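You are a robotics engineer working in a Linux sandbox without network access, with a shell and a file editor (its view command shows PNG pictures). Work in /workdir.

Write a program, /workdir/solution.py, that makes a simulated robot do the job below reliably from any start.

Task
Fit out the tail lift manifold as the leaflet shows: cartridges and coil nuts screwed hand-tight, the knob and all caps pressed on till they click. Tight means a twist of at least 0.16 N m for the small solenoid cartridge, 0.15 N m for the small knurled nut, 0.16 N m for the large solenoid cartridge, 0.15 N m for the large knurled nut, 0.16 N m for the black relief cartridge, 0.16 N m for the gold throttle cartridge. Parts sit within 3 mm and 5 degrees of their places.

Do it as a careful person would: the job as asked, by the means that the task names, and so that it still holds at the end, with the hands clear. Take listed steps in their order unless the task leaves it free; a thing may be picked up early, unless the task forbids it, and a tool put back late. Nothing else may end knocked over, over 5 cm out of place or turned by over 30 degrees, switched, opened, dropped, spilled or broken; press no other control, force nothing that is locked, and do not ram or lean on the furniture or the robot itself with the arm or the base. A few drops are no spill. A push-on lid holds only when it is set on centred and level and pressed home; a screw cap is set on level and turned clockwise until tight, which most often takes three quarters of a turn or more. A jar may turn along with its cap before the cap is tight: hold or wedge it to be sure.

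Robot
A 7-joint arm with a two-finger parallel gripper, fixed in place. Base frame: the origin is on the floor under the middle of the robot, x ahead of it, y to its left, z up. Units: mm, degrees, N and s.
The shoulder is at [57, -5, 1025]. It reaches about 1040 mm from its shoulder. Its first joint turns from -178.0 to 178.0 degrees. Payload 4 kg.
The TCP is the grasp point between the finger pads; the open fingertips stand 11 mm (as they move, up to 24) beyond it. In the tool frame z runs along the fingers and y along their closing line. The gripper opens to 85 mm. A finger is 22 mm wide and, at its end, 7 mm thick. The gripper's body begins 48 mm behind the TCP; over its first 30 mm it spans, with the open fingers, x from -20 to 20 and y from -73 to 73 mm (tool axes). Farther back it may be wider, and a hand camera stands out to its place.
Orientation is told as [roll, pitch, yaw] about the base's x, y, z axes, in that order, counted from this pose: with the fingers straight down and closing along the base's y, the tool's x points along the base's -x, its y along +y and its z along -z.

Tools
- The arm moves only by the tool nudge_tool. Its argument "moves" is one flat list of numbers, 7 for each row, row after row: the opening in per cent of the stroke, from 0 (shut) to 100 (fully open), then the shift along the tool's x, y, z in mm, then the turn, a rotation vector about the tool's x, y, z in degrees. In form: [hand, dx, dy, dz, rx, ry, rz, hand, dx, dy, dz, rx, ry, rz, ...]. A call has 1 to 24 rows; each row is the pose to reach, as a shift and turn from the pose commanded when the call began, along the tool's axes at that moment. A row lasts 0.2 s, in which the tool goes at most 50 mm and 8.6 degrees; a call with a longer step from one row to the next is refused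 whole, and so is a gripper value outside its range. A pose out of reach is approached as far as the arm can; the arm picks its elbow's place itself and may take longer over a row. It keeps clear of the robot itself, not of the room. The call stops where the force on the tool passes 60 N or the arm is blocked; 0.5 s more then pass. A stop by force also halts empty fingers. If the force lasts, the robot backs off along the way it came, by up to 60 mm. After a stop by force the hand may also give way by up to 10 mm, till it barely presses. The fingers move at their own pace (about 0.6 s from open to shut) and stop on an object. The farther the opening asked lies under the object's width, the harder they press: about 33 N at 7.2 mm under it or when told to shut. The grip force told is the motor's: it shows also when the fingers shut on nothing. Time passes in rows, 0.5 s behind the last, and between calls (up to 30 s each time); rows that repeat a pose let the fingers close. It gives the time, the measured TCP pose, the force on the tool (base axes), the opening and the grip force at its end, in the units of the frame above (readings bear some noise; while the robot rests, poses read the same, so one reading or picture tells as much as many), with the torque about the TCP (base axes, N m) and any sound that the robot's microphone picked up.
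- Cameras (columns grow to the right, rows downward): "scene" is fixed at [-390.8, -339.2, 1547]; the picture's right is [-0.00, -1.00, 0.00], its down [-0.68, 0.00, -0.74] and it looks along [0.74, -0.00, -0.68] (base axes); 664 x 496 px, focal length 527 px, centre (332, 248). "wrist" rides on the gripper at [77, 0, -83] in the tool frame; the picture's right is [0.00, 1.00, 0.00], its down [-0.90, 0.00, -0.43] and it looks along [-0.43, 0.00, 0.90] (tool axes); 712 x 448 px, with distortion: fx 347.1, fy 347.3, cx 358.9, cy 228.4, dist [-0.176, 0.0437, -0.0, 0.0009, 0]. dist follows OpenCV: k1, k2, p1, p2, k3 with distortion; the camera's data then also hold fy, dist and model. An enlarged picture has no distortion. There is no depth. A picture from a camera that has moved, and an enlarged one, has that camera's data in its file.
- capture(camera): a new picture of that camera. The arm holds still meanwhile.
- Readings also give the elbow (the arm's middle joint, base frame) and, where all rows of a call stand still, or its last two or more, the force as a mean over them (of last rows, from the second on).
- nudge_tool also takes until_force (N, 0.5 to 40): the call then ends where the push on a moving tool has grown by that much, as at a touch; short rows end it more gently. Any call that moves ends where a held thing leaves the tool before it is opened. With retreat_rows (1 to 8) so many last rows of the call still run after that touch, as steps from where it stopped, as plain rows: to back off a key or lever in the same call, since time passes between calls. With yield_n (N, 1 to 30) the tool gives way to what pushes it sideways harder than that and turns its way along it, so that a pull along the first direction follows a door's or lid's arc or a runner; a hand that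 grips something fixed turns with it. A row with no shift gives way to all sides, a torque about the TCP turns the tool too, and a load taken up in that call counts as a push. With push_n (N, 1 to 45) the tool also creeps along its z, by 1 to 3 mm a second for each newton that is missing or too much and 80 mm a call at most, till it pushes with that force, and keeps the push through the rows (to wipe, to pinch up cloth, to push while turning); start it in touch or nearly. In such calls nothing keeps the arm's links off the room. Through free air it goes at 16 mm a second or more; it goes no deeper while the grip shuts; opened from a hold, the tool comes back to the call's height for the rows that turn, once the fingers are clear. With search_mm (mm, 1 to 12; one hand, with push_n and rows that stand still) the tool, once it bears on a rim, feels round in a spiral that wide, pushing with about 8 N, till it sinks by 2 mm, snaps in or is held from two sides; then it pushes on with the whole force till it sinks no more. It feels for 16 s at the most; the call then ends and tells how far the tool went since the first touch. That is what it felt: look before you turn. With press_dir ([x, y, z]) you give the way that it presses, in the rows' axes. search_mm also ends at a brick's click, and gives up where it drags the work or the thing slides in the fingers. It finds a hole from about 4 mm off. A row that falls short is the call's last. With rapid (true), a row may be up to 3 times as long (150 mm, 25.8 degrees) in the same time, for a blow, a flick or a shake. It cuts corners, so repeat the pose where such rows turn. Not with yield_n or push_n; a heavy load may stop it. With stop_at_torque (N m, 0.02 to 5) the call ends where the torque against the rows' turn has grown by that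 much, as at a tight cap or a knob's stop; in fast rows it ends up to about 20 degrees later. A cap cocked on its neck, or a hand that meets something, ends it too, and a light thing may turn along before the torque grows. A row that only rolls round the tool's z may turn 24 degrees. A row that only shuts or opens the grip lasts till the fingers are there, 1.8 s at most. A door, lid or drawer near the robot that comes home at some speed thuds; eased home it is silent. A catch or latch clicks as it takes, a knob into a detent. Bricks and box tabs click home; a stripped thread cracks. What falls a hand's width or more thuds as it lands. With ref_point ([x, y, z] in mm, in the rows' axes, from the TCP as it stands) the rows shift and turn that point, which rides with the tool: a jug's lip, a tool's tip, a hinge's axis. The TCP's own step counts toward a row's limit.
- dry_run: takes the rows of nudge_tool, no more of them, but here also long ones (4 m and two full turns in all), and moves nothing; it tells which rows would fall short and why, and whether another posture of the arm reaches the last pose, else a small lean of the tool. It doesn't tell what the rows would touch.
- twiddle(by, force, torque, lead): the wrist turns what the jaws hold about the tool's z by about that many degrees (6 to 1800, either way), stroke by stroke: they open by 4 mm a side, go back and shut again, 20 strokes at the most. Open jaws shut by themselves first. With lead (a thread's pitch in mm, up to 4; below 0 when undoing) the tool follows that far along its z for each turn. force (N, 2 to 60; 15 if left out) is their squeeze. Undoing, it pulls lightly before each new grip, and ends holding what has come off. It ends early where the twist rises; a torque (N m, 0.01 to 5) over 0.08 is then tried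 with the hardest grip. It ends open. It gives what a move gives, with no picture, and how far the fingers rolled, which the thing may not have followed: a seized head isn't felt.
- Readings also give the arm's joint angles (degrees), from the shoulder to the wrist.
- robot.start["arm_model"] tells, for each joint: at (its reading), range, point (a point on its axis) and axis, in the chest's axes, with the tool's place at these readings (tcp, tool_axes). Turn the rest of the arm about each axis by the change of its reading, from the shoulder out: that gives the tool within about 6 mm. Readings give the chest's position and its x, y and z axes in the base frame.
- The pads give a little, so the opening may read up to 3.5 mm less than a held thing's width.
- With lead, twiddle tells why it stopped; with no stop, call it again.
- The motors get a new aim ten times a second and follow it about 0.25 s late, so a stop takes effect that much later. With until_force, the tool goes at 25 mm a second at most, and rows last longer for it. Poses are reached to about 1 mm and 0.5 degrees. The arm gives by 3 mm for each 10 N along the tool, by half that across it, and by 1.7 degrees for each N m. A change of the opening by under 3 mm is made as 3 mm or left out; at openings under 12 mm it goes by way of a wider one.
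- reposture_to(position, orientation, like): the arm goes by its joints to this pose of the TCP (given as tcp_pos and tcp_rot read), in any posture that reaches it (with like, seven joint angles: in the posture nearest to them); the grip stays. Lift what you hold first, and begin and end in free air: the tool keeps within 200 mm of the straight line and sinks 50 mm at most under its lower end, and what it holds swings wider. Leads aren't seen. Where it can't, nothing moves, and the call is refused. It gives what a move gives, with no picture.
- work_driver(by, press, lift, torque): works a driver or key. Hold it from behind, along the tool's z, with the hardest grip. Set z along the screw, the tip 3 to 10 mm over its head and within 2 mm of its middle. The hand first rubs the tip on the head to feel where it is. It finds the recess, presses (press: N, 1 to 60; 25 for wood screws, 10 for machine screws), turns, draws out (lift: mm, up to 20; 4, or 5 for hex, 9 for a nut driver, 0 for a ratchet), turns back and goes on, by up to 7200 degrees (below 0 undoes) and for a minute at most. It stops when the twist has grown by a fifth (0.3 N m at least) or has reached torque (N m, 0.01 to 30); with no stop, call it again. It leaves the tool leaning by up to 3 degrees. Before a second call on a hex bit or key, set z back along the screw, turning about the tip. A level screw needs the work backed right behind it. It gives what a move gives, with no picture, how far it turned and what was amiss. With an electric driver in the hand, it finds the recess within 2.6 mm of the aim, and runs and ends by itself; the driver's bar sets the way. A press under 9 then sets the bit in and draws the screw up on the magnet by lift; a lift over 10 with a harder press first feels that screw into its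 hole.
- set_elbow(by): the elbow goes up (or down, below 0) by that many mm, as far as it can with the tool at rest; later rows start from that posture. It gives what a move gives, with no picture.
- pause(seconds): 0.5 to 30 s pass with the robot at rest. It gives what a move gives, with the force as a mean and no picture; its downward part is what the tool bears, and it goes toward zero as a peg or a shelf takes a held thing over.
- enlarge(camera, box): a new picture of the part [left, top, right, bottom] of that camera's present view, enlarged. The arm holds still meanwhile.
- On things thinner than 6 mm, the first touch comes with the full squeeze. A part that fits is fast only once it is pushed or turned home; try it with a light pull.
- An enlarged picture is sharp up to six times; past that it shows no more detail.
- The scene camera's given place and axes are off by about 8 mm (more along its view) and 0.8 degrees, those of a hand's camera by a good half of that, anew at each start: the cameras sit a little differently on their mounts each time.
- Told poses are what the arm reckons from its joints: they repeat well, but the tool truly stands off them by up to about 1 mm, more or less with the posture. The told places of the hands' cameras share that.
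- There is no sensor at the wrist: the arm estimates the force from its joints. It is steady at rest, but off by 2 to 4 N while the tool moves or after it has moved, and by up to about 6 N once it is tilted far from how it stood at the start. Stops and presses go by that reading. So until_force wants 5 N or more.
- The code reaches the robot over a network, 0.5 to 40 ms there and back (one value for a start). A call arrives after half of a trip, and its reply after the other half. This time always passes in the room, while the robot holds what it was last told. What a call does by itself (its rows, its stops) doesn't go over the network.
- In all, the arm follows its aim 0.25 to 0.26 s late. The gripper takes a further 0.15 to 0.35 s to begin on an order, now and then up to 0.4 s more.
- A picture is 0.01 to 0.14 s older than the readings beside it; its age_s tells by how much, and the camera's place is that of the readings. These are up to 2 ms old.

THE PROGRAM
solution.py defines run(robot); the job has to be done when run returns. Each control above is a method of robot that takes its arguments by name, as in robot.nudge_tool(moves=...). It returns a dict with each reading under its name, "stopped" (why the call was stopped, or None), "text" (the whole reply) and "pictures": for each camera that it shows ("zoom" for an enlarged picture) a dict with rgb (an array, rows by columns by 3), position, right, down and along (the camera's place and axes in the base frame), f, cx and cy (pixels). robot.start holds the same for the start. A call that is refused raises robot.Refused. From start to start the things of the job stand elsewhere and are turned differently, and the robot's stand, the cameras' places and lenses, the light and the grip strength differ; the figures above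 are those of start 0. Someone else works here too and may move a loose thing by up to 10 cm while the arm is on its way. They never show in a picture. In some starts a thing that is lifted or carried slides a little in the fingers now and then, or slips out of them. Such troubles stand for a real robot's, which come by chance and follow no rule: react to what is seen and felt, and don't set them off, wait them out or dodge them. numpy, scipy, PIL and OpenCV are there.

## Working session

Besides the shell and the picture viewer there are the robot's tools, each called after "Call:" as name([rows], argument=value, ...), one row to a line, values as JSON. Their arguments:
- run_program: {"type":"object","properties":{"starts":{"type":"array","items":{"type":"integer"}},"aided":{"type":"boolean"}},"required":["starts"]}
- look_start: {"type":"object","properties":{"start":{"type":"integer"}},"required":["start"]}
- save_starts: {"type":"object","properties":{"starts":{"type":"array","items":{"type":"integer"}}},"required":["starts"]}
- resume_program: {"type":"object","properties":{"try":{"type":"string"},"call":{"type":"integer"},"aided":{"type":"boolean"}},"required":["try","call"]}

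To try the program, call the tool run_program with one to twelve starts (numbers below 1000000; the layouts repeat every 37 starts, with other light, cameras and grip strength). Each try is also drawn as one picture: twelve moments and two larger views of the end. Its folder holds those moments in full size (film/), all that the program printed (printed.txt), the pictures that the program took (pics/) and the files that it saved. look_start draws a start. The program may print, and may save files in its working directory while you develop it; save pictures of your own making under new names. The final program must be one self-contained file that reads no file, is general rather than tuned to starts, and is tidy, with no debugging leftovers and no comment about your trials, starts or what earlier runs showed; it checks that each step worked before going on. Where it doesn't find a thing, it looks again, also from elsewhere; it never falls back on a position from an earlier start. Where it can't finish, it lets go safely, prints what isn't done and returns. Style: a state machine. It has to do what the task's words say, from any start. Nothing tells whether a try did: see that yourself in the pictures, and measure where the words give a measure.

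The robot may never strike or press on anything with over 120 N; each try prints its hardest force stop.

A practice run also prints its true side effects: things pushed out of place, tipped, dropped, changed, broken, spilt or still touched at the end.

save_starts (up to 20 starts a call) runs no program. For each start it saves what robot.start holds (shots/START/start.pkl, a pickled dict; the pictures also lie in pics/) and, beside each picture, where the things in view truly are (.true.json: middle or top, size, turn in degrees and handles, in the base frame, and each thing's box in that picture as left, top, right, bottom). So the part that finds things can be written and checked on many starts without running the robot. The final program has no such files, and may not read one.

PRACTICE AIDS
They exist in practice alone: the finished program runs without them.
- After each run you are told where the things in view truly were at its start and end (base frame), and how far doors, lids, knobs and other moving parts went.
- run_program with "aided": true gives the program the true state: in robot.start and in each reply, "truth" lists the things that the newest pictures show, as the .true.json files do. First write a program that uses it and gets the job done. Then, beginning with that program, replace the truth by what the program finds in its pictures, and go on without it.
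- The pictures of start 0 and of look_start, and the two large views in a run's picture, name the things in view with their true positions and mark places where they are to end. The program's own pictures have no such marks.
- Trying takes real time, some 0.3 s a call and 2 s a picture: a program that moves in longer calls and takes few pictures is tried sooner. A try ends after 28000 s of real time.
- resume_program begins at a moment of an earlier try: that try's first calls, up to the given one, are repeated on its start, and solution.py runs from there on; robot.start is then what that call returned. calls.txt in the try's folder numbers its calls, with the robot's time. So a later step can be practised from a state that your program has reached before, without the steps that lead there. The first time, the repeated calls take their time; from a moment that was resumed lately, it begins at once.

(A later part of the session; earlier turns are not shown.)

View /workdir/tmp/a.png

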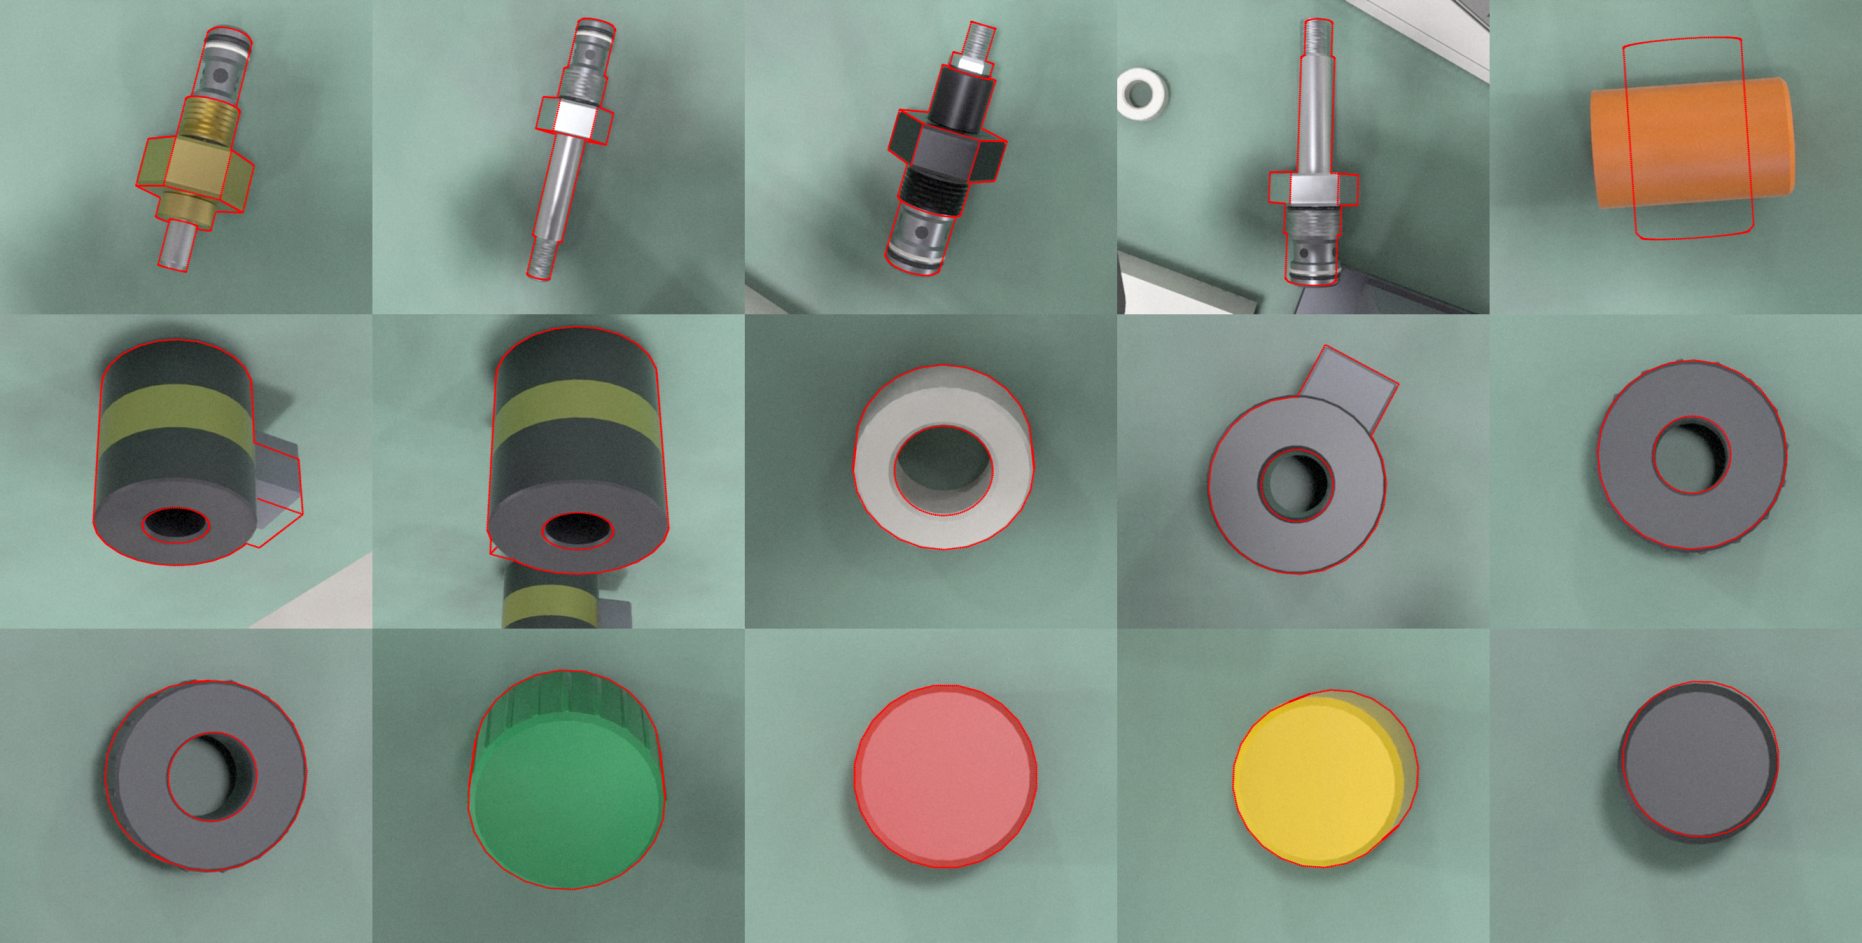

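```bash
cd /workdir && ls -la . src dev tmp runs | head -120 && cat dev/build.sh && cat src/a_base.py src/b_shapes.py src/c_view.py
```

```text
.:
total 68
drwxr-xr-x  9 agent agent  4096 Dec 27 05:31 .
drwxr-xr-x 22 root  root   4096 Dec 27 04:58 ..
drwxr-xr-x  2 agent agent  4096 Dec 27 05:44 dev
drwxr-xr-x  2 agent agent  4096 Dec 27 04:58 pics
drwxr-xr-x 24 agent agent  4096 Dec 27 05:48 runs
drwxr-xr-x 39 agent agent  4096 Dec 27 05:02 shots
-rw-r--r--  1 agent agent 32758 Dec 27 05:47 solution.py
drwxr-xr-x  2 agent agent  4096 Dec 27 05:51 src
drwxr-xr-x  3 agent agent  4096 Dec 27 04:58 start0
drwxr-xr-x  2 agent agent  4096 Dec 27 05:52 tmp

dev:
total 52
drwxr-xr-x 2 agent agent 4096 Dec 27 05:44 .
drwxr-xr-x 9 agent agent 4096 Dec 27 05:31 ..
-rwxr-xr-x 1 agent agent  225 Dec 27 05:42 build.sh
-rw-r--r-- 1 agent agent 1704 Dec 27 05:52 lib.py
-rw-r--r-- 1 agent agent  769 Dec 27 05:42 log.py
-rw-r--r-- 1 agent agent  415 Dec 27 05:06 ml.py
-rw-r--r-- 1 agent agent  927 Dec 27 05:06 mont.py
-rw-r--r-- 1 agent agent 2669 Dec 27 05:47 r1.py
-rw-r--r-- 1 agent agent  660 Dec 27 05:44 r2.py
-rw-r--r-- 1 agent agent 3897 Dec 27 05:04 x0.py
-rw-r--r-- 1 agent agent 3308 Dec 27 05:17 x1.py
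-rw-r--r-- 1 agent agent 2879 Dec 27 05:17 x2.py
-rw-r--r-- 1 agent agent 1875 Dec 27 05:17 x3.py

runs:
total 96
drwxr-xr-x 24 agent agent 4096 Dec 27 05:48 .
drwxr-xr-x  9 agent agent 4096 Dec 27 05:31 ..
drwxr-xr-x  4 agent agent 4096 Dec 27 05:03 003_start0
drwxr-xr-x  4 agent agent 4096 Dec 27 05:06 004_start0
drwxr-xr-x  4 agent agent 4096 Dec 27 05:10 005_start0
drwxr-xr-x  4 agent agent 4096 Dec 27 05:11 006_start0
drwxr-xr-x  4 agent agent 4096 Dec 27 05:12 007_start0
drwxr-xr-x  4 agent agent 4096 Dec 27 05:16 008_start0
drwxr-xr-x  4 agent agent 4096 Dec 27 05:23 009_start0
drwxr-xr-x  4 agent agent 4096 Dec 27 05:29 010_start0
drwxr-xr-x  4 agent agent 4096 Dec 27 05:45 011_start0
drwxr-xr-x  4 agent agent 4096 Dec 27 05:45 011_start1
drwxr-xr-x  4 agent agent 4096 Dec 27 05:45 011_start2
drwxr-xr-x  3 agent agent 4096 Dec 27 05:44 012_start2
drwxr-xr-x  4 agent agent 4096 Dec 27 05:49 013_start10
drwxr-xr-x  4 agent agent 4096 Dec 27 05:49 013_start13
drwxr-xr-x  4 agent agent 4096 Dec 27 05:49 013_start17
drwxr-xr-x  4 agent agent 4096 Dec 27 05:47 013_start21
drwxr-xr-x  4 agent agent 4096 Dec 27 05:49 013_start26
drwxr-xr-x  4 agent agent 4096 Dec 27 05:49 013_start29
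drwxr-xr-x  4 agent agent 4096 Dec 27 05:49 013_start3
drwxr-xr-x  4 agent agent 4096 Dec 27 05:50 013_start33
drwxr-xr-x  4 agent agent 4096 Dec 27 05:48 013_start5
drwxr-xr-x  4 agent agent 4096 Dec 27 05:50 013_start8

src:
total 56
drwxr-xr-x 2 agent agent 4096 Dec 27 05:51 .
drwxr-xr-x 9 agent agent 4096 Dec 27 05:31 ..
-rw-r--r-- 1 agent agent 2301 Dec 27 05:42 a_base.py
-rw-r--r-- 1 agent agent 7425 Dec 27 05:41 b_shapes.py
-rw-r--r-- 1 agent agent 7404 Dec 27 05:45 c_view.py
-rw-r--r-- 1 agent agent 8918 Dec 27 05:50 d_arm.py
-rw-r--r-- 1 agent agent 5837 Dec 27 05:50 e_bench.py
-rw-r--r-- 1 agent agent 4556 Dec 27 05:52 f_parts.py

tmp:
total 28356
drwxr-xr-x 2 agent agent    4096 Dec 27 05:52 .
drwxr-xr-x 9 agent agent    4096 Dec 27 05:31 ..
-rw-r--r-- 1 agent agent 2314500 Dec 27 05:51 a.png
-rw-r--r-- 1 agent agent 1227138 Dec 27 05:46 b.png
-rw-r--r-- 1 agent agent    3253 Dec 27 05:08 ba.py
-rw-r--r-- 1 agent agent     472 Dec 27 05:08 cal0.npy
-rw-r--r-- 1 agent agent 3977890 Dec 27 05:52 col.pkl
-rw-r--r-- 1 agent agent    2327 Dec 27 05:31 find.py
-rw-r--r-- 1 agent agent 4677752 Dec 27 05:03 m0.png
-rw-r--r-- 1 agent agent 4546433 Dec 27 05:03 m1.png
-rw-r--r-- 1 agent agent 4565396 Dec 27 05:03 m2.png
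-rw-r--r-- 1 agent agent 4610285 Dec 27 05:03 m3.png
-rw-r--r-- 1 agent agent 3062939 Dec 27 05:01 m4.png
-rw-r--r-- 1 agent agent    2362 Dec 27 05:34 man.pkl
-rw-r--r-- 1 agent agent    1417 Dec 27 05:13 ortho.py
-rw-r--r-- 1 agent agent    3051 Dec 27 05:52 q.py
-rw-r--r-- 1 agent agent    1064 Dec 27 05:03 stats.py
#!/bin/bash
# usage: build.sh [dev files...]  -> solution.py from src/*.py plus dev extras
cd /workdir; cat src/[a-z]_*.py "$@" > solution.py; python -c "import ast;ast.parse(open('solution.py').read())" && wc -l solution.py
"""Fit out the tail lift manifold in the order of its leaflet.

Lengths are in mm, angles in degrees, forces in N and torques in N m.  A pose is a 4 x 4 matrix in the base
frame.  A part's own frame has z along its axis and its origin at the end that goes on first.  The manifold's
frame lies in the middle of its top face, x from port P to port T and y towards the leaflet.
"""
from dataclasses import dataclass, field
from functools import cached_property, lru_cache
from itertools import product

import cv2
import numpy as np
from scipy.ndimage import gaussian_filter1d
from scipy.optimize import least_squares
from scipy.spatial.transform import Rotation, Slerp

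UP = np.array([0., 0., 1.])


# ---------------------------------------------------------------- poses

def rot(axis, angle):
    return Rotation.from_euler(axis, angle, degrees=True).as_matrix()


def pose(position=(0, 0, 0), axes=np.eye(3)):
    out = np.eye(4)
    out[:3, :3], out[:3, 3] = axes, position
    return out


def twist(six):
    """The pose for a shift and a rotation vector."""
    return pose(six[:3], Rotation.from_rotvec(six[3:6], degrees=True).as_matrix())


def untwist(frame):
    return np.r_[frame[:3, 3], Rotation.from_matrix(frame[:3, :3]).as_rotvec(degrees=True)]


def inverse(frame):
    return pose(-frame[:3, :3].T @ frame[:3, 3], frame[:3, :3].T)


def carry(frame, points):
    return np.asarray(points, float) @ frame[:3, :3].T + frame[:3, 3]


def shifted(frame, shift):
    return pose(frame[:3, 3] + shift, frame[:3, :3])


def unit(vector):
    return vector / (np.linalg.norm(vector, axis=-1, keepdims=True) + 1e-12)


def heading(vector):
    return float(np.degrees(np.arctan2(vector[1], vector[0])))


def wrap(angle):
    return (angle + 180) % 360 - 180


def tilt_of(frame):
    return float(np.degrees(np.arccos(np.clip(frame[2, 2], -1, 1))))


def downward(yaw, lean=0.):
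    """Tool axes: fingers down, turned by yaw, then leant about their closing line (above 0: camera side up)."""
    return rot('z', yaw) @ np.diag([-1., 1., -1.]) @ rot('y', lean)


def circle(radius, z=0., count=24, centre=(0, 0)):
    angle = np.linspace(0, 2 * np.pi, count, endpoint=False)
    return np.c_[centre[0] + radius * np.cos(angle), centre[1] + radius * np.sin(angle), np.full(count, float(z))]



# ---------------------------------------------------------------- shapes

class Solid:
    """A convex piece of one colour, spanned by rings of corners that lie one above the other."""

    def __init__(self, rings, colour):
        rings = np.array(rings, float)
        levels, count = rings.shape[:2]
        nexts = np.roll(rings, -1, 1)
        self.colour, self.corners = colour, rings.reshape(-1, 3)
        self.quads = np.stack([rings[:-1], nexts[:-1], nexts[1:], rings[1:]], 2).reshape(-1, 4, 3)
        sides = unit(np.cross(self.quads[:, 1] - self.quads[:, 0], self.quads[:, 3] - self.quads[:, 0]))
        self.ends = rings[[0, -1]]
        self.normals = np.r_[sides, [-UP, UP]]
        self.offsets = (self.normals * np.r_[self.quads[:, 0], self.ends[:, 0]]).sum(1)
        side = np.arange(len(sides)).reshape(levels - 1, count)
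        bands = np.r_[[[len(sides)] * count], side, [[len(sides) + 1] * count]]
        self.edges = np.r_[np.stack([rings, nexts], 2).reshape(-1, 2, 3), self.quads[:, [0, 3]]]
        self.faces = np.r_[np.stack([bands[:-1], bands[1:]], 2).reshape(-1, 2),
                           np.c_[side.ravel(), np.roll(side, 1, 1).ravel()]]
        self.sharp = np.full(len(self.edges), count <= 6)

    def hits(self, eye, points, until):
        """Which rays from the eye through the points enter it before that share of their way."""
        gap, rate = self.offsets - self.normals @ eye, (points - eye) @ self.normals.T
        share = gap / np.where(abs(rate) < 1e-9, 1e-9, rate)
        enter = np.where(rate < 0, share, 0).max(1)
        return enter < np.minimum(np.where(rate >= 0, share, np.inf).min(1), until)

    def holds(self, points, margin=0.):
        return (points @ self.normals.T - self.offsets).max(1) < margin

    def skin(self, spacing):
        """Points spread over the faces, each with its normal times its share of the area."""
        points, normals = [], []
        for (a, b, c, d), normal in zip(self.quads, self.normals):
            along, up = np.linalg.norm(b - a), np.linalg.norm(d - a)
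            u, v = (m.reshape(-1, 1) for m in np.meshgrid(middles(along, spacing), middles(up, spacing)))
            points.append((a + (b - a) * u) * (1 - v) + (d + (c - d) * u) * v)
            normals.append(np.tile(normal * along * up / len(u), (len(u), 1)))
        for ring, normal in zip(self.ends, self.normals[-2:]):
            low, size = ring.min(0), np.ptp(ring, axis=0)
            u, v = (m.ravel() for m in np.meshgrid(middles(size[0], spacing), middles(size[1], spacing)))
            grid = low + np.c_[u, v, u] * size
            points.append(grid[self.holds(grid, .01)])
            normals.append(np.tile(normal * size[0] * size[1] / len(u), (len(points[-1]), 1)))
        return np.concatenate(points), np.concatenate(normals)


def middles(length, spacing):
    count = max(int(np.ceil(length / spacing)), 1)
    return (np.arange(count) + .5) / count


def rod(radius, low, high, colour, bevels=(0, 0), centre=(0, 0)):
    profile = [(radius - bevels[0], low)] * bool(bevels[0]) + [(radius, low + bevels[0]), (radius, high - bevels[1])]
    profile += [(radius - bevels[1], high)] * bool(bevels[1])
    return Solid([circle(r * 1.005, z, 24, centre) for r, z in profile], colour)


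def hexagon(flats, low, high, colour):
    return Solid([circle(flats / 3 ** .5, z, 6) @ rot('z', 30) for z in (low, high)], colour)


def box(xs, ys, zs, colour):
    return Solid([[(xs[0], ys[0], z), (xs[1], ys[0], z), (xs[1], ys[1], z), (xs[0], ys[1], z)] for z in zs], colour)


class Shape:
    """Solids that belong together, and holes in their level faces as (x, y, z, radius, +1 for a top face)."""

    def __init__(self, solids, holes=(), spacing=4.):
        self.solids, self.holes, self.spacing = solids, holes, spacing
        self.corners = np.concatenate([s.corners for s in solids])
        self.middle = (self.corners.min(0) + self.corners.max(0)) / 2
        self.radius = np.linalg.norm(self.corners - self.middle, axis=1).max()

    @cached_property
    def skin(self):
        """Points of the outer surface, their normals scaled by area, and their colours."""
        points, normals, colours = [], [], []
        for solid in self.solids:
            spots, facing = solid.skin(self.spacing)
            inner = np.any([s.holds(spots + .05 * unit(facing)) for s in self.solids], 0)
            points.append(spots[~inner])
            normals.append(facing[~inner])
            colours += [solid.colour] * int((~inner).sum())
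        return np.concatenate(points), np.concatenate(normals), np.array(colours)

    @cached_property
    def cloud(self):
        """Points of the surface and of its edges, no denser than needed to keep clear of it."""
        ends = np.concatenate([s.edges for s in self.solids])
        along = [a + (b - a) * middles(np.linalg.norm(b - a), self.spacing)[:, None] for a, b in ends]
        points = np.concatenate([self.corners, *along, self.skin[0]])
        return points[np.unique(np.rint(points / (.7 * self.spacing)), axis=0, return_index=True)[1]]

    def hides(self, frame, eye, points):
        eye, points = carry(inverse(frame), eye), carry(inverse(frame), points)
        hidden = np.zeros(len(points), bool)
        near = np.linalg.norm(np.cross(unit(points - eye), self.middle - eye), axis=1) < self.radius
        if near.any():
            until = 1 - .8 / np.linalg.norm(points[near] - eye, axis=1)
            hidden[near] = np.any([s.hits(eye, points[near], until) for s in self.solids], 0)
        return hidden

    def outline(self, eye, spacing):
        """Points on the edges that an eye in its own frame sees, with each edge's direction."""
        points, ways = [], []
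        for solid in self.solids:
            facing = (solid.normals @ eye > solid.offsets)[solid.faces]
            rim = facing[:, 0] != facing[:, 1]
            for index in np.flatnonzero(rim | solid.sharp & facing.all(1)):
                a, b = solid.edges[index]
                spots = a + (b - a) * middles(np.linalg.norm(b - a), spacing)[:, None]
                points.append((spots, solid, rim[index] * unit(solid.normals[solid.faces[index]].sum(0))))
                ways.append(np.tile(unit(b - a), (len(spots), 1)))
        beside = np.concatenate([spots + .3 * out for spots, _, out in points])
        colours = np.concatenate([[solid.colour if out.any() else ''] * len(spots) for spots, solid, out in points])
        merged = np.any([(colours == s.colour) & s.hits(eye, beside, np.inf) for s in self.solids], 0)
        points, ways = [np.concatenate([spots for spots, _, _ in points])[~merged]], [np.concatenate(ways)[~merged]]
        for x, y, z, radius, side in self.holes:
            if (eye[2] - z) * side > .35 * np.linalg.norm(eye - (x, y, z)):
                ring = circle(radius, z, max(8, int(6.3 * radius / spacing)), (x, y))
                points.append(ring)
                ways.append(unit(np.cross(UP, ring - (x, y, z))))
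        points, ways = np.concatenate(points), np.concatenate(ways)
        seen = ~self.hides(np.eye(4), eye, points)
        return points[seen], ways[seen]


@dataclass(eq=False)
class Thing:
    shape: Shape
    frame: np.ndarray
    kind: 'Kind' = None

    @property
    def middle(self):
        return carry(self.frame, self.shape.middle)

    @property
    def cloud(self):
        return carry(self.frame, self.shape.cloud)
# ---------------------------------------------------------------- pictures

class View:
    """One picture with its camera; fix is the camera's true pose in the frame of its told pose."""

    def __init__(self, picture, fix=np.eye(4), gains=np.ones(3), blockers=()):
        self.rgb = np.asarray(picture['rgb'], np.float32) * np.float32(gains)
        self.blockers = list(blockers)
        self.size = np.array(self.rgb.shape[1::-1])
        axes = np.array([picture['right'], picture['down'], picture['along']], float).T
        self.told = pose(picture['position'], Rotation.from_matrix(axes).as_matrix())
        self.frame = self.told @ fix
        self.focal = np.array([picture['f'], picture.get('fy', picture['f'])], float)
        self.centre = np.array([picture['cx'], picture['cy']], float)
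        self.dist = np.array(picture.get('dist', np.zeros(5)), float)

    @property
    def eye(self):
        return self.frame[:3, 3]

    def project(self, points, frame=None):
        local = carry(inverse(self.frame if frame is None else frame), points)
        flat = np.clip(local[..., :2] / np.maximum(local[..., 2:], 1.), -1.9, 1.9)
        if self.dist.any():
            k1, k2, p1, p2, _ = self.dist
            x, y, r2 = flat[..., 0], flat[..., 1], (flat ** 2).sum(-1)
            gain = 1 + k1 * r2 + k2 * r2 * r2
            flat = np.stack([x * gain + 2 * p1 * x * y + p2 * (r2 + 2 * x * x),
                             y * gain + 2 * p2 * x * y + p1 * (r2 + 2 * y * y)], -1)
        return flat * self.focal + self.centre

    def rays(self, pixels):
        flat = (np.atleast_2d(pixels) - self.centre) / self.focal
        if self.dist.any():
            flat = cv2.undistortPointsIter(flat[:, None], np.eye(3), self.dist, None, None, (3, 30, 1e-8))[:, 0]
        return np.c_[flat, np.ones(len(flat))] @ self.frame[:3, :3].T

    def on_level(self, pixels, z):
        rays = self.rays(pixels)
        return self.eye + rays * (z - self.eye[2]) / np.minimum(rays[:, 2:], -1e-3)

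    def scale(self, point):
        """Pixels for each mm at that point."""
        return self.focal[0] / max((point - self.eye) @ self.frame[:3, 2], 1.)

    def contains(self, pixels, border=1.):
        return ((pixels >= border) & (pixels <= self.size - 1 - border)).all(-1)

    def shows(self, points, others=()):
        """Which points lie in the picture with nothing known in front of them."""
        seen = self.contains(self.project(points), 3)
        for thing in (*self.blockers, *others):
            if seen.any():
                seen[seen] = ~thing.shape.hides(thing.frame, self.eye, points[seen])
        return seen

    def plan(self, frame, xs, ys):
        """The picture laid on the x-y plane of a frame, and the mask of what it covers."""
        x, y = np.meshgrid(xs, ys)
        pixels = self.project(carry(frame, np.stack([x, y, 0 * x], -1)))
        return sample(self.rgb, pixels), self.contains(pixels)


def sample(image, pixels):
    pixels = np.asarray(pixels, np.float32)
    return cv2.remap(image, pixels[..., 0], pixels[..., 1], cv2.INTER_LINEAR, borderMode=cv2.BORDER_REPLICATE)


def greenness(rgb):
    return np.log((rgb[..., 1] + 12) / np.sqrt((rgb[..., 0] + 12) * (rgb[..., 2] + 12)))




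class Edges:
    """The edges that a picture shows within reach of a thing's outline."""

    def __init__(self, view, thing, reach, others=()):
        self.view, self.scale = view, view.scale(thing.middle)
        spacing = max(thing.shape.radius / 28, 2 / self.scale)
        points, ways = thing.shape.outline(carry(inverse(thing.frame), view.eye), spacing)
        pixels = view.project(carry(thing.frame, points))
        along = view.project(carry(thing.frame, points + .1 * ways)) - pixels
        seen = view.shows(carry(thing.frame, points), others) & (np.linalg.norm(along, axis=1) > .02 * self.scale)
        self.share, self.count = seen.mean() if len(seen) else 0., int(seen.sum())
        points, pixels, along = points[seen], pixels[seen], unit(along[seen])
        across = along[:, ::-1] * (1, -1)
        blur = max(.7, .12 * self.scale)
        limit, step = max(reach * self.scale, 1.5), blur / 2
        offsets = np.arange(-limit - 3 * blur, limit + 3 * blur, step)
        found, strong = np.zeros(len(points)), np.zeros(len(points), bool)
        if len(points):
            lines = pixels[:, None] + offsets[:, None] * across[:, None]
            colours = np.mean([sample(view.rgb, lines + side * blur * along[:, None]) for side in (-1.3, 0, 1.3)], 0)
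            slope = gaussian_filter1d(colours, 2, axis=1, order=1) * 5
            light = slope.mean(2, keepdims=True)
            force = np.sqrt(light[..., 0] ** 2 + 4 * ((slope - light) ** 2).sum(2)) / (colours.mean((1, 2))[:, None] + 40)
            peaks = (force >= np.roll(force, 1, 1)) & (force > np.roll(force, -1, 1)) & (abs(offsets) < limit)
            best = (peaks * np.minimum(force, .3 + .3 * force) * np.exp(-.7 * (offsets / limit) ** 2)).argmax(1)
            before, peak, after = (force[np.arange(len(best)), best + side] for side in (-1, 0, 1))
            found = offsets[best] + step * (after - before) / np.maximum(4 * peak - 2 * before - 2 * after, 1e-6)
            strong = (best > 0) & (peak > .06)
        self.points, self.across = points[strong], across[strong]
        self.pixels = (pixels + found[:, None] * across)[strong]

    def errors(self, frame, camera=None):
        """How far, in mm, each edge lies off the outline of the thing in that pose."""
        return ((self.view.project(carry(frame, self.points), camera) - self.pixels) * self.across).sum(1) / self.scale


def descend(errors, spreads, noise, start=None, steps=4):
    """The values, each expected within its spread of zero, that make most of the errors small."""
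    spreads = np.array(spreads, float)
    free = np.flatnonzero(spreads)
    values = np.zeros(len(spreads)) if start is None else start.copy()
    for _ in range(steps):
        error = errors(values)
        slope = np.array([errors(values + .01 * np.eye(len(values))[index]) - error for index in free]).T / .01
        scale = max(noise, 1.2 * np.median(abs(error))) if len(error) else noise
        weighted = slope.T / (scale ** 2 + error ** 2) / 4
        values[free] -= np.linalg.solve(weighted @ slope + np.diag(spreads[free] ** -2.),
                                        weighted @ error + values[free] / spreads[free] ** 2)
    return values


def fit(thing, views, spreads, reaches, others=(), pivot=None):
    """Lay a thing's outline on the pictures' edges; it shifts and turns in the pivot's axes, as far as the spreads let it.

    Gives the fitted thing and the share of its visible outline that the pictures bear out."""
    pivot = pose(thing.middle) if pivot is None else pivot
    within, values = inverse(pivot) @ thing.frame, np.zeros(6)
    for reach in reaches:
        found = [Edges(view, Thing(thing.shape, pivot @ twist(values) @ within), reach, others) for view in views]
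        values = descend(lambda six: np.concatenate([edges.errors(pivot @ twist(six) @ within) for edges in found]),
                         spreads, .15, values)
    frame = pivot @ twist(values) @ within
    close = sum((abs(edges.errors(frame)) < max(.5, .9 / edges.scale)).sum() for edges in found)
    return Thing(thing.shape, frame, thing.kind), close / max(sum(edges.count for edges in found), 20)
```

```bash
cd /workdir && cat src/d_arm.py src/e_bench.py
```

```text
# ---------------------------------------------------------------- the arm

FULL = 85.
WRIST = 309.
SPAN = (262., 718.)


def tip(width):
    """How far the fingertips stand beyond the TCP at that opening."""
    return 24.4 - 57.15 * (1 - np.sqrt(1 - ((min(width, FULL) / 2 - 6) / 57.15) ** 2))


@lru_cache(None)
def hand(width):
    """Boxes round the gripper, its camera and the wrist as rows of low and high corners, for y >= 0."""
    inner, end = width / 2, tip(width)
    widest = 62 + .13 * width
    return np.array([
        [-11, inner, end - 6, 11, inner + 7, end],
        [-11, inner, end - 39, 11, inner + 13.5, end - 6],
        [-15, inner, end - 45, 15, inner + 26, end - 39],
        [-15, inner, end - 58, 15, inner + 33, end - 44],
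        [-19, min(inner, .6 * inner + 4), -64, 19, (inner + 35 + widest) / 2, end - 55],
        [-21, 0, -97, 21, widest, -47.5],
        [-39, 0, -150, 39, 40, -94],
        [-56, 0, -123, -28, 19, -78],
        [58, 0, -120, 99, 16, -76],
        [35, 0, -126, 62, 8, -104],
        [30, 0, -172, 82, 51, -126],
        [-46, 0, -WRIST - 46, 46, 46, -150]], float)


@lru_cache(None)
def fingers(width):
    """What hides the view of the wrist camera."""
    return Shape([box(b[0::3], sorted(side * (b[1::3] + (-.5, 0))), b[2::3], 'black')
                  for b in hand(width)[:5] for side in (1, -1)])


def strips(width):
    """The grey edges of the two fingers, which the wrist camera sees and is measured against."""
    return Shape([box((10.95, 11), sorted(side * (width / 2 + np.array([1.05, 5.95]))), tip(width) - np.array([37.2, 3.2]),
                      'grey') for side in (1, -1)])


class Chain:
    """The arm's kinematics, for many postures at once."""

    def __init__(self, start):
        model, chest = start['arm_model'], pose(start['chest position'], np.array(start['chest axes']).T)
        self.at, self.limits = np.array(model['at']), np.array(model['range'])
        self.points, self.axes = carry(chest, model['point']), unit(np.array(model['axis']) @ chest[:3, :3].T)
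        self.tool = chest @ pose(model['tcp'], np.array(model['tool_axes']).T)
        self.skew = np.cross(np.eye(3), self.axes[:, None])
        self.shoulder = self.points[1]

    def forward(self, joints):
        """Tool poses, and each joint's point and axis."""
        angles = np.radians(np.atleast_2d(joints) - self.at)[..., None, None]
        turns = np.eye(3) + np.sin(angles) * self.skew + (1 - np.cos(angles)) * (self.skew @ self.skew)
        frames, points, axes = np.tile(np.eye(4), (len(turns), 1, 1)), [], []
        for index, point in enumerate(self.points):
            points.append(frames[:, :3, :3] @ point + frames[:, :3, 3])
            axes.append(frames[:, :3, :3] @ self.axes[index])
            frames[:, :3, :3] = frames[:, :3, :3] @ turns[:, index]
            frames[:, :3, 3] = points[-1] - frames[:, :3, :3] @ point
        return frames @ self.tool, np.stack(points, 1), np.stack(axes, 1)

    def solve(self, goal, seeds, steps=30):
        """The postures that the seeds lead to, and which of them reach the goal."""
        joints = np.array(seeds, float)
        for _ in range(steps):
            tools, points, axes = self.forward(joints)
            turn = Rotation.from_matrix(goal[:3, :3] @ tools[:, :3, :3].transpose(0, 2, 1)).as_rotvec()
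            error = np.c_[(goal[:3, 3] - tools[:, :3, 3]) / 300, turn]
            reached = np.linalg.norm(error, axis=1) < 2e-3
            if reached.all():
                break
            slope = np.concatenate([np.cross(axes, tools[:, None, :3, 3] - points) / 300, axes], 2)
            step = (slope @ np.linalg.solve(slope.transpose(0, 2, 1) @ slope + 1e-3 * np.eye(6), error[..., None]))[..., 0]
            joints = wrap(joints + np.degrees(step * np.minimum(1, .5 / (abs(step).max(1, keepdims=True) + 1e-9))))
        return joints, reached

    def room(self, joints):
        return np.minimum(joints - self.limits[:, 0], self.limits[:, 1] - joints).min(-1)

    def stretch(self, goals):
        """The distance from the shoulder to the wrist."""
        return np.linalg.norm(goals[..., :3, 3] - WRIST * goals[..., :3, 2] - self.shoulder, axis=-1)

    def spans(self, goals, margin=0.):
        stretch = self.stretch(goals)
        return (stretch > SPAN[0] + margin) & (stretch < SPAN[1] - margin)

    def posture(self, goal, near=None):
        """Joint angles for the goal with the elbow up and the wrist unflipped, or None."""
        wrist = goal[:3, 3] - WRIST * goal[:3, 2] - self.shoulder
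        roll = wrap(heading(-goal[:3, 0] + goal[:3, 2] * goal[2, 0] / (goal[2, 2] - 1.01)) - heading(wrist) - 180)
        seeds = [[heading(wrist), 40, 0, 90, j5, j6, wrap(roll + j7)] for j5, j6, j7 in
                 ((0, 55, 0), (0, -35, 0), (60, 55, 45), (-60, 55, -45), (60, 55, -45), (-60, 55, 45))]
        joints, reached = self.solve(goal, seeds)
        cost = 3 * np.maximum(30 - self.room(joints), 0) + abs(joints[:, 2]) + .5 * abs(joints[:, 4])
        if near is not None:
            cost += .1 * abs(joints - near).sum(1)
        cost[~reached | (self.room(joints) < 4) | (abs(joints[:, 2]) > 70) | (joints[:, 1] < -45)] = np.inf
        return joints[cost.argmin()] if np.isfinite(cost.min()) else None


def between(start, goal, shares):
    step = untwist(inverse(start) @ goal)
    return [start @ twist(step * share) for share in shares]


def paced(path, speed, turn):
    """Poses along the path, one for each row, that start and end gently."""
    steps = np.array([untwist(inverse(a) @ b) for a, b in zip(path, path[1:])])
    rows = np.maximum(np.linalg.norm(steps[:, :3], axis=1) / (speed / 5), np.linalg.norm(steps[:, 3:], axis=1) / turn)
    clock = np.r_[0, np.cumsum(rows + 1e-6)]
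    count = int(np.ceil(clock[-1]))
    pace = np.ones(count) if speed <= 60 or clock[-1] < .4 else np.r_[.3, .7, np.ones(max(count - 2, 0)), .7, .3]
    places = np.interp(np.cumsum(pace) / pace.sum() * clock[-1], clock, np.arange(len(path)))
    legs = np.minimum(places.astype(int), len(steps) - 1)
    return [path[leg] @ twist(steps[leg] * (place - leg)) for leg, place in zip(legs, places)]


class Arm:
    """The robot's controls in terms of poses."""

    def __init__(self, robot):
        self.robot, self.reply, self.chain = robot, robot.start, Chain(robot.start)
        self.opening, self.heard, self.fix = FULL, '', np.eye(4)

    @property
    def tcp(self):
        axes = Rotation.from_euler('xyz', self.reply['tcp_rot'], degrees=True).as_matrix() @ downward(0)
        return pose(self.reply['tcp_pos'], axes)

    @property
    def joints(self):
        return np.array(self.reply['joint angles'])

    @property
    def width(self):
        return self.reply['width']

    def call(self, control, **arguments):
        self.reply = getattr(self.robot, control)(**arguments)
        self.heard += ' '.join(line for line in self.reply['text'].split('\n') if line.startswith('heard'))

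    def rows(self, poses, start):
        return [float(value) for goal in poses for value in (self.opening / FULL * 100, *untwist(inverse(start) @ goal))]

    def follow(self, poses, **stops):
        """Send one pose for each row; False where the arm stopped or fell short."""
        start = self.tcp
        for first in range(0, len(poses), 24):
            batch = poses[first:first + 24]
            self.call('nudge_tool', moves=self.rows(batch, start), **stops)
            start, error = batch[-1], untwist(inverse(batch[-1]) @ self.tcp)
            if self.reply['stopped'] or abs(error[:3]).max() > 14 or abs(error[3:]).max() > 4:
                return False
        return True

    def line(self, goal, speed=200., hold=0, **stops):
        return self.follow(paced([self.tcp, goal], speed, 8.3) + [goal] * hold, **stops)

    def trim(self, goal, within=.25):
        """Take out what the arm is off the goal by."""
        for _ in range(3):
            error = untwist(inverse(goal) @ self.tcp)
            if np.linalg.norm(error[:3]) < within and np.linalg.norm(error[3:]) < within:
                break
            self.line(goal, 50, hold=1)

    def grip(self, opening):
        self.opening = float(np.clip(opening, 0, FULL))
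        self.follow([self.tcp])

    def rest(self):
        self.call('pause', seconds=.5)

    def reposture(self, goal, joints):
        angles = Rotation.from_matrix(goal[:3, :3] @ downward(0)).as_euler('xyz', degrees=True)
        try:
            self.call('reposture_to', position=goal[:3, 3].tolist(), orientation=angles.tolist(), like=joints.tolist())
        except self.robot.Refused:
            return False
        return not self.reply['stopped']

    def picture(self, camera='wrist', frame=None):
        reply = self.robot.capture(camera=camera) if frame is None else self.robot.enlarge(camera=camera, box=frame)
        return next(iter(reply['pictures'].values()))

# ---------------------------------------------------------------- what stands on the bench

BENCH = 740.
HEIGHT = 68.
BORES = {'SV1': (-105, 25.5, 10.), 'SV2': (-35, 25.5, 13.7), 'RV': (35, 25.5, 11.6), 'FC': (105, 25.5, 8.5)}
PORTS = {name: (40 * index - 120, -34.3, radius) for index, (name, radius) in enumerate(
    {'P': 9.5, 'A1': 7.5, 'B1': 7.5, 'M': 5.7, 'A2': 7.5, 'B2': 7.5, 'T': 11.}.items())}
BLOCK = Shape([box((-145, 145), (-60, 60), (8 - HEIGHT, 0), 'metal')], [(x, y, 0, r, 1) for x, y, r in BORES.values()], 5.)
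PLATE = Shape([box((-171, 171), (-63, 63), (-HEIGHT, 8 - HEIGHT), 'black'),
               box((-168, -145), (-16, 16), (8 - HEIGHT, -38), 'black'),
               box((145, 168), (-16, 16), (8 - HEIGHT, -38), 'black')], spacing=5.)
NIPPLES = [Shape([rod(r + 4.7, 0, 7.5, 'metal', (0, 1), (x, y)), rod(r, 7.5, 22.3, 'metal', (0, 3), (x, y))])
           for x, y, r in PORTS.values()]
RACK_PLACE = pose((-310, 10.5, 29 - HEIGHT))
RACK = Shape([box((-120, 120), (-21.5, 21.5), (-29, 0), 'white')],
             [(x, 0, 0, r, 1) for x, (_, _, r) in zip((-90, -30, 30, 90), BORES.values())], 5.)
LEAFLET = Shape([box((-212.5, 212.5), (0, 3), (0, 304), 'white')], spacing=10.)
LEAFLET_STAND = Shape([box((-212.5, 212.5), (0, 150), (0, 4), 'white')], spacing=10.)
LEAFLET_LEAN = pose(axes=rot('x', -28.3))


def find_manifold(view, step=4.):
    """The likeliest pose of the manifold in a picture, or None: dark bores and ports on plain metal amid green."""
    xs = ys = np.arange(-1100, 1100, step)
    rgb, covered = view.plan(pose((0, 0, BENCH + HEIGHT)), xs, ys)
    light = cv2.GaussianBlur(np.log(rgb.mean(2) + 20), (0, 0), 1.)
    closed = cv2.morphologyEx(light, cv2.MORPH_CLOSE, cv2.getStructuringElement(cv2.MORPH_ELLIPSE, (11, 11)))
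    spots = np.clip((closed - light) / .4, 0, 1) * covered
    green = np.clip(greenness(rgb) / .2, 0, 1) * covered
    plain = (1 - spots) * (1 - green) * covered * (rgb.mean(2) > 70)
    rows, columns = np.nonzero((cv2.blur(plain, (15, 15)) > .4) & (np.hypot(*np.meshgrid(xs, ys)) < 880))
    if not len(rows):
        return None

    def mean(image, points, yaw):
        x, y = np.rint(np.array(points)[:, :2] @ rot('z', yaw)[:2, :2].T / step).astype(int).T
        return image[rows[:, None] + y, columns[:, None] + x].mean(1)

    found = []
    for yaw in range(0, 360, 3):
        score = (mean(spots, list(BORES.values()), yaw) * (.3 + mean(spots, list(PORTS.values()), yaw))
                 * mean(plain, list(product((-134, -70, 0, 70, 134), (12, 32, 50))), yaw) ** 2
                 * (.3 + mean(green, list(product((-120, -40, 40, 120), (-85, 78))), yaw)))
        found.append((score.max(), xs[columns[score.argmax()]], ys[rows[score.argmax()]], yaw))
    score, x, y, yaw = max(found)
    return pose((x, y, BENCH + HEIGHT), rot('z', yaw)) if score > .3 else None


def calibrate(views, frame, others, height):
    """The wrist camera's true pose on its mount and the manifold's pose, from pictures taken all round it.

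    Also gives the share of the edges that agree with both."""
    frame = pose((*frame[:2, 3], height), frame[:3, :3])
    spreads = np.r_[[5.] * 3, [.7] * 3, 20, 20, .1, 0, 0, 5, [.3] * 3 * len(views)]
    blocks = [max((fit(Thing(BLOCK, frame), [view], (12, 12, 5, .5, .5, 2), (reach, reach / 2, 4, 2, 1), others)
                   for reach in (8, 18)), key=lambda result: result[1])[0] for view in views]

    def poses(values, index):
        slack = values[12 + 3 * index:15 + 3 * index]
        return frame @ twist(values[6:12]), shifted(views[index].told, slack) @ twist(values)

    values = np.zeros(len(spreads))
    for _ in range(2):
        found = [Edges(view, block, 1, others) for view, block in zip(views, blocks)]
        values = descend(lambda trial: np.concatenate([e.errors(*poses(trial, i)) for i, e in enumerate(found)]),
                         spreads, .15, values, 6)
        blocks = [Thing(BLOCK, view.frame @ inverse(poses(values, index)[1]) @ poses(values, index)[0])
                  for index, view in enumerate(views)]
    error = np.concatenate([abs(edges.errors(*poses(values, i))) for i, edges in enumerate(found)])
    return twist(values), poses(values, 0)[0], (error < .4).sum() / max(sum(edges.count for edges in found), 100)


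def find_leaflet(views, manifold):
    """The pose of the leaflet's foot line behind the manifold, or None: pale paper above it, green bench below."""
    step, level = 3., manifold @ pose((0, 0, -HEIGHT))
    xs, ys = np.arange(-620, 620, step), np.arange(-120, 560, step)
    plans = [view.plan(level, xs, ys) for view in views]
    count = sum(covered for _, covered in plans) + 1e-6
    green = sum(covered * (greenness(rgb) > .08) for rgb, covered in plans) / count
    paper = sum(covered * (greenness(rgb) < .08) * (rgb.mean(2) > 110) for rgb, covered in plans) / count
    columns, rows = np.meshgrid(np.flatnonzero(abs(xs) < 300), np.flatnonzero((ys > 80) & (ys < 350)))

    def mean(image, points, yaw):
        x, y = np.rint(np.array(points) @ rot('z', yaw)[:2, :2].T / step).astype(int).T
        return image[rows.reshape(-1, 1) + y, columns.reshape(-1, 1) + x].mean(1)

    found, line = [], np.linspace(-205, 205, 11)
    for yaw in np.arange(-36, 37, 1.5):
        score = (mean(paper, list(product(line, (4,))), yaw) * mean(green, list(product(line, (-5,))), yaw)
                 * (1 + mean(green, [(-224, 4), (224, 4)], yaw)))
        found.append((score.max(), xs[columns.flat[score.argmax()]], ys[rows.flat[score.argmax()]], yaw))
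    score, x, y, yaw = max(found)
    if score < .4:
        return None
    foot = level @ pose((x, y, 0), rot('z', yaw))
    sheet, _ = fit(Thing(LEAFLET, foot @ LEAFLET_LEAN), views, (12, 4, 0, 0, 0, 2), (14, 7, 3), [Thing(BLOCK, manifold)], foot)
    return sheet.frame @ inverse(LEAFLET_LEAN)
```

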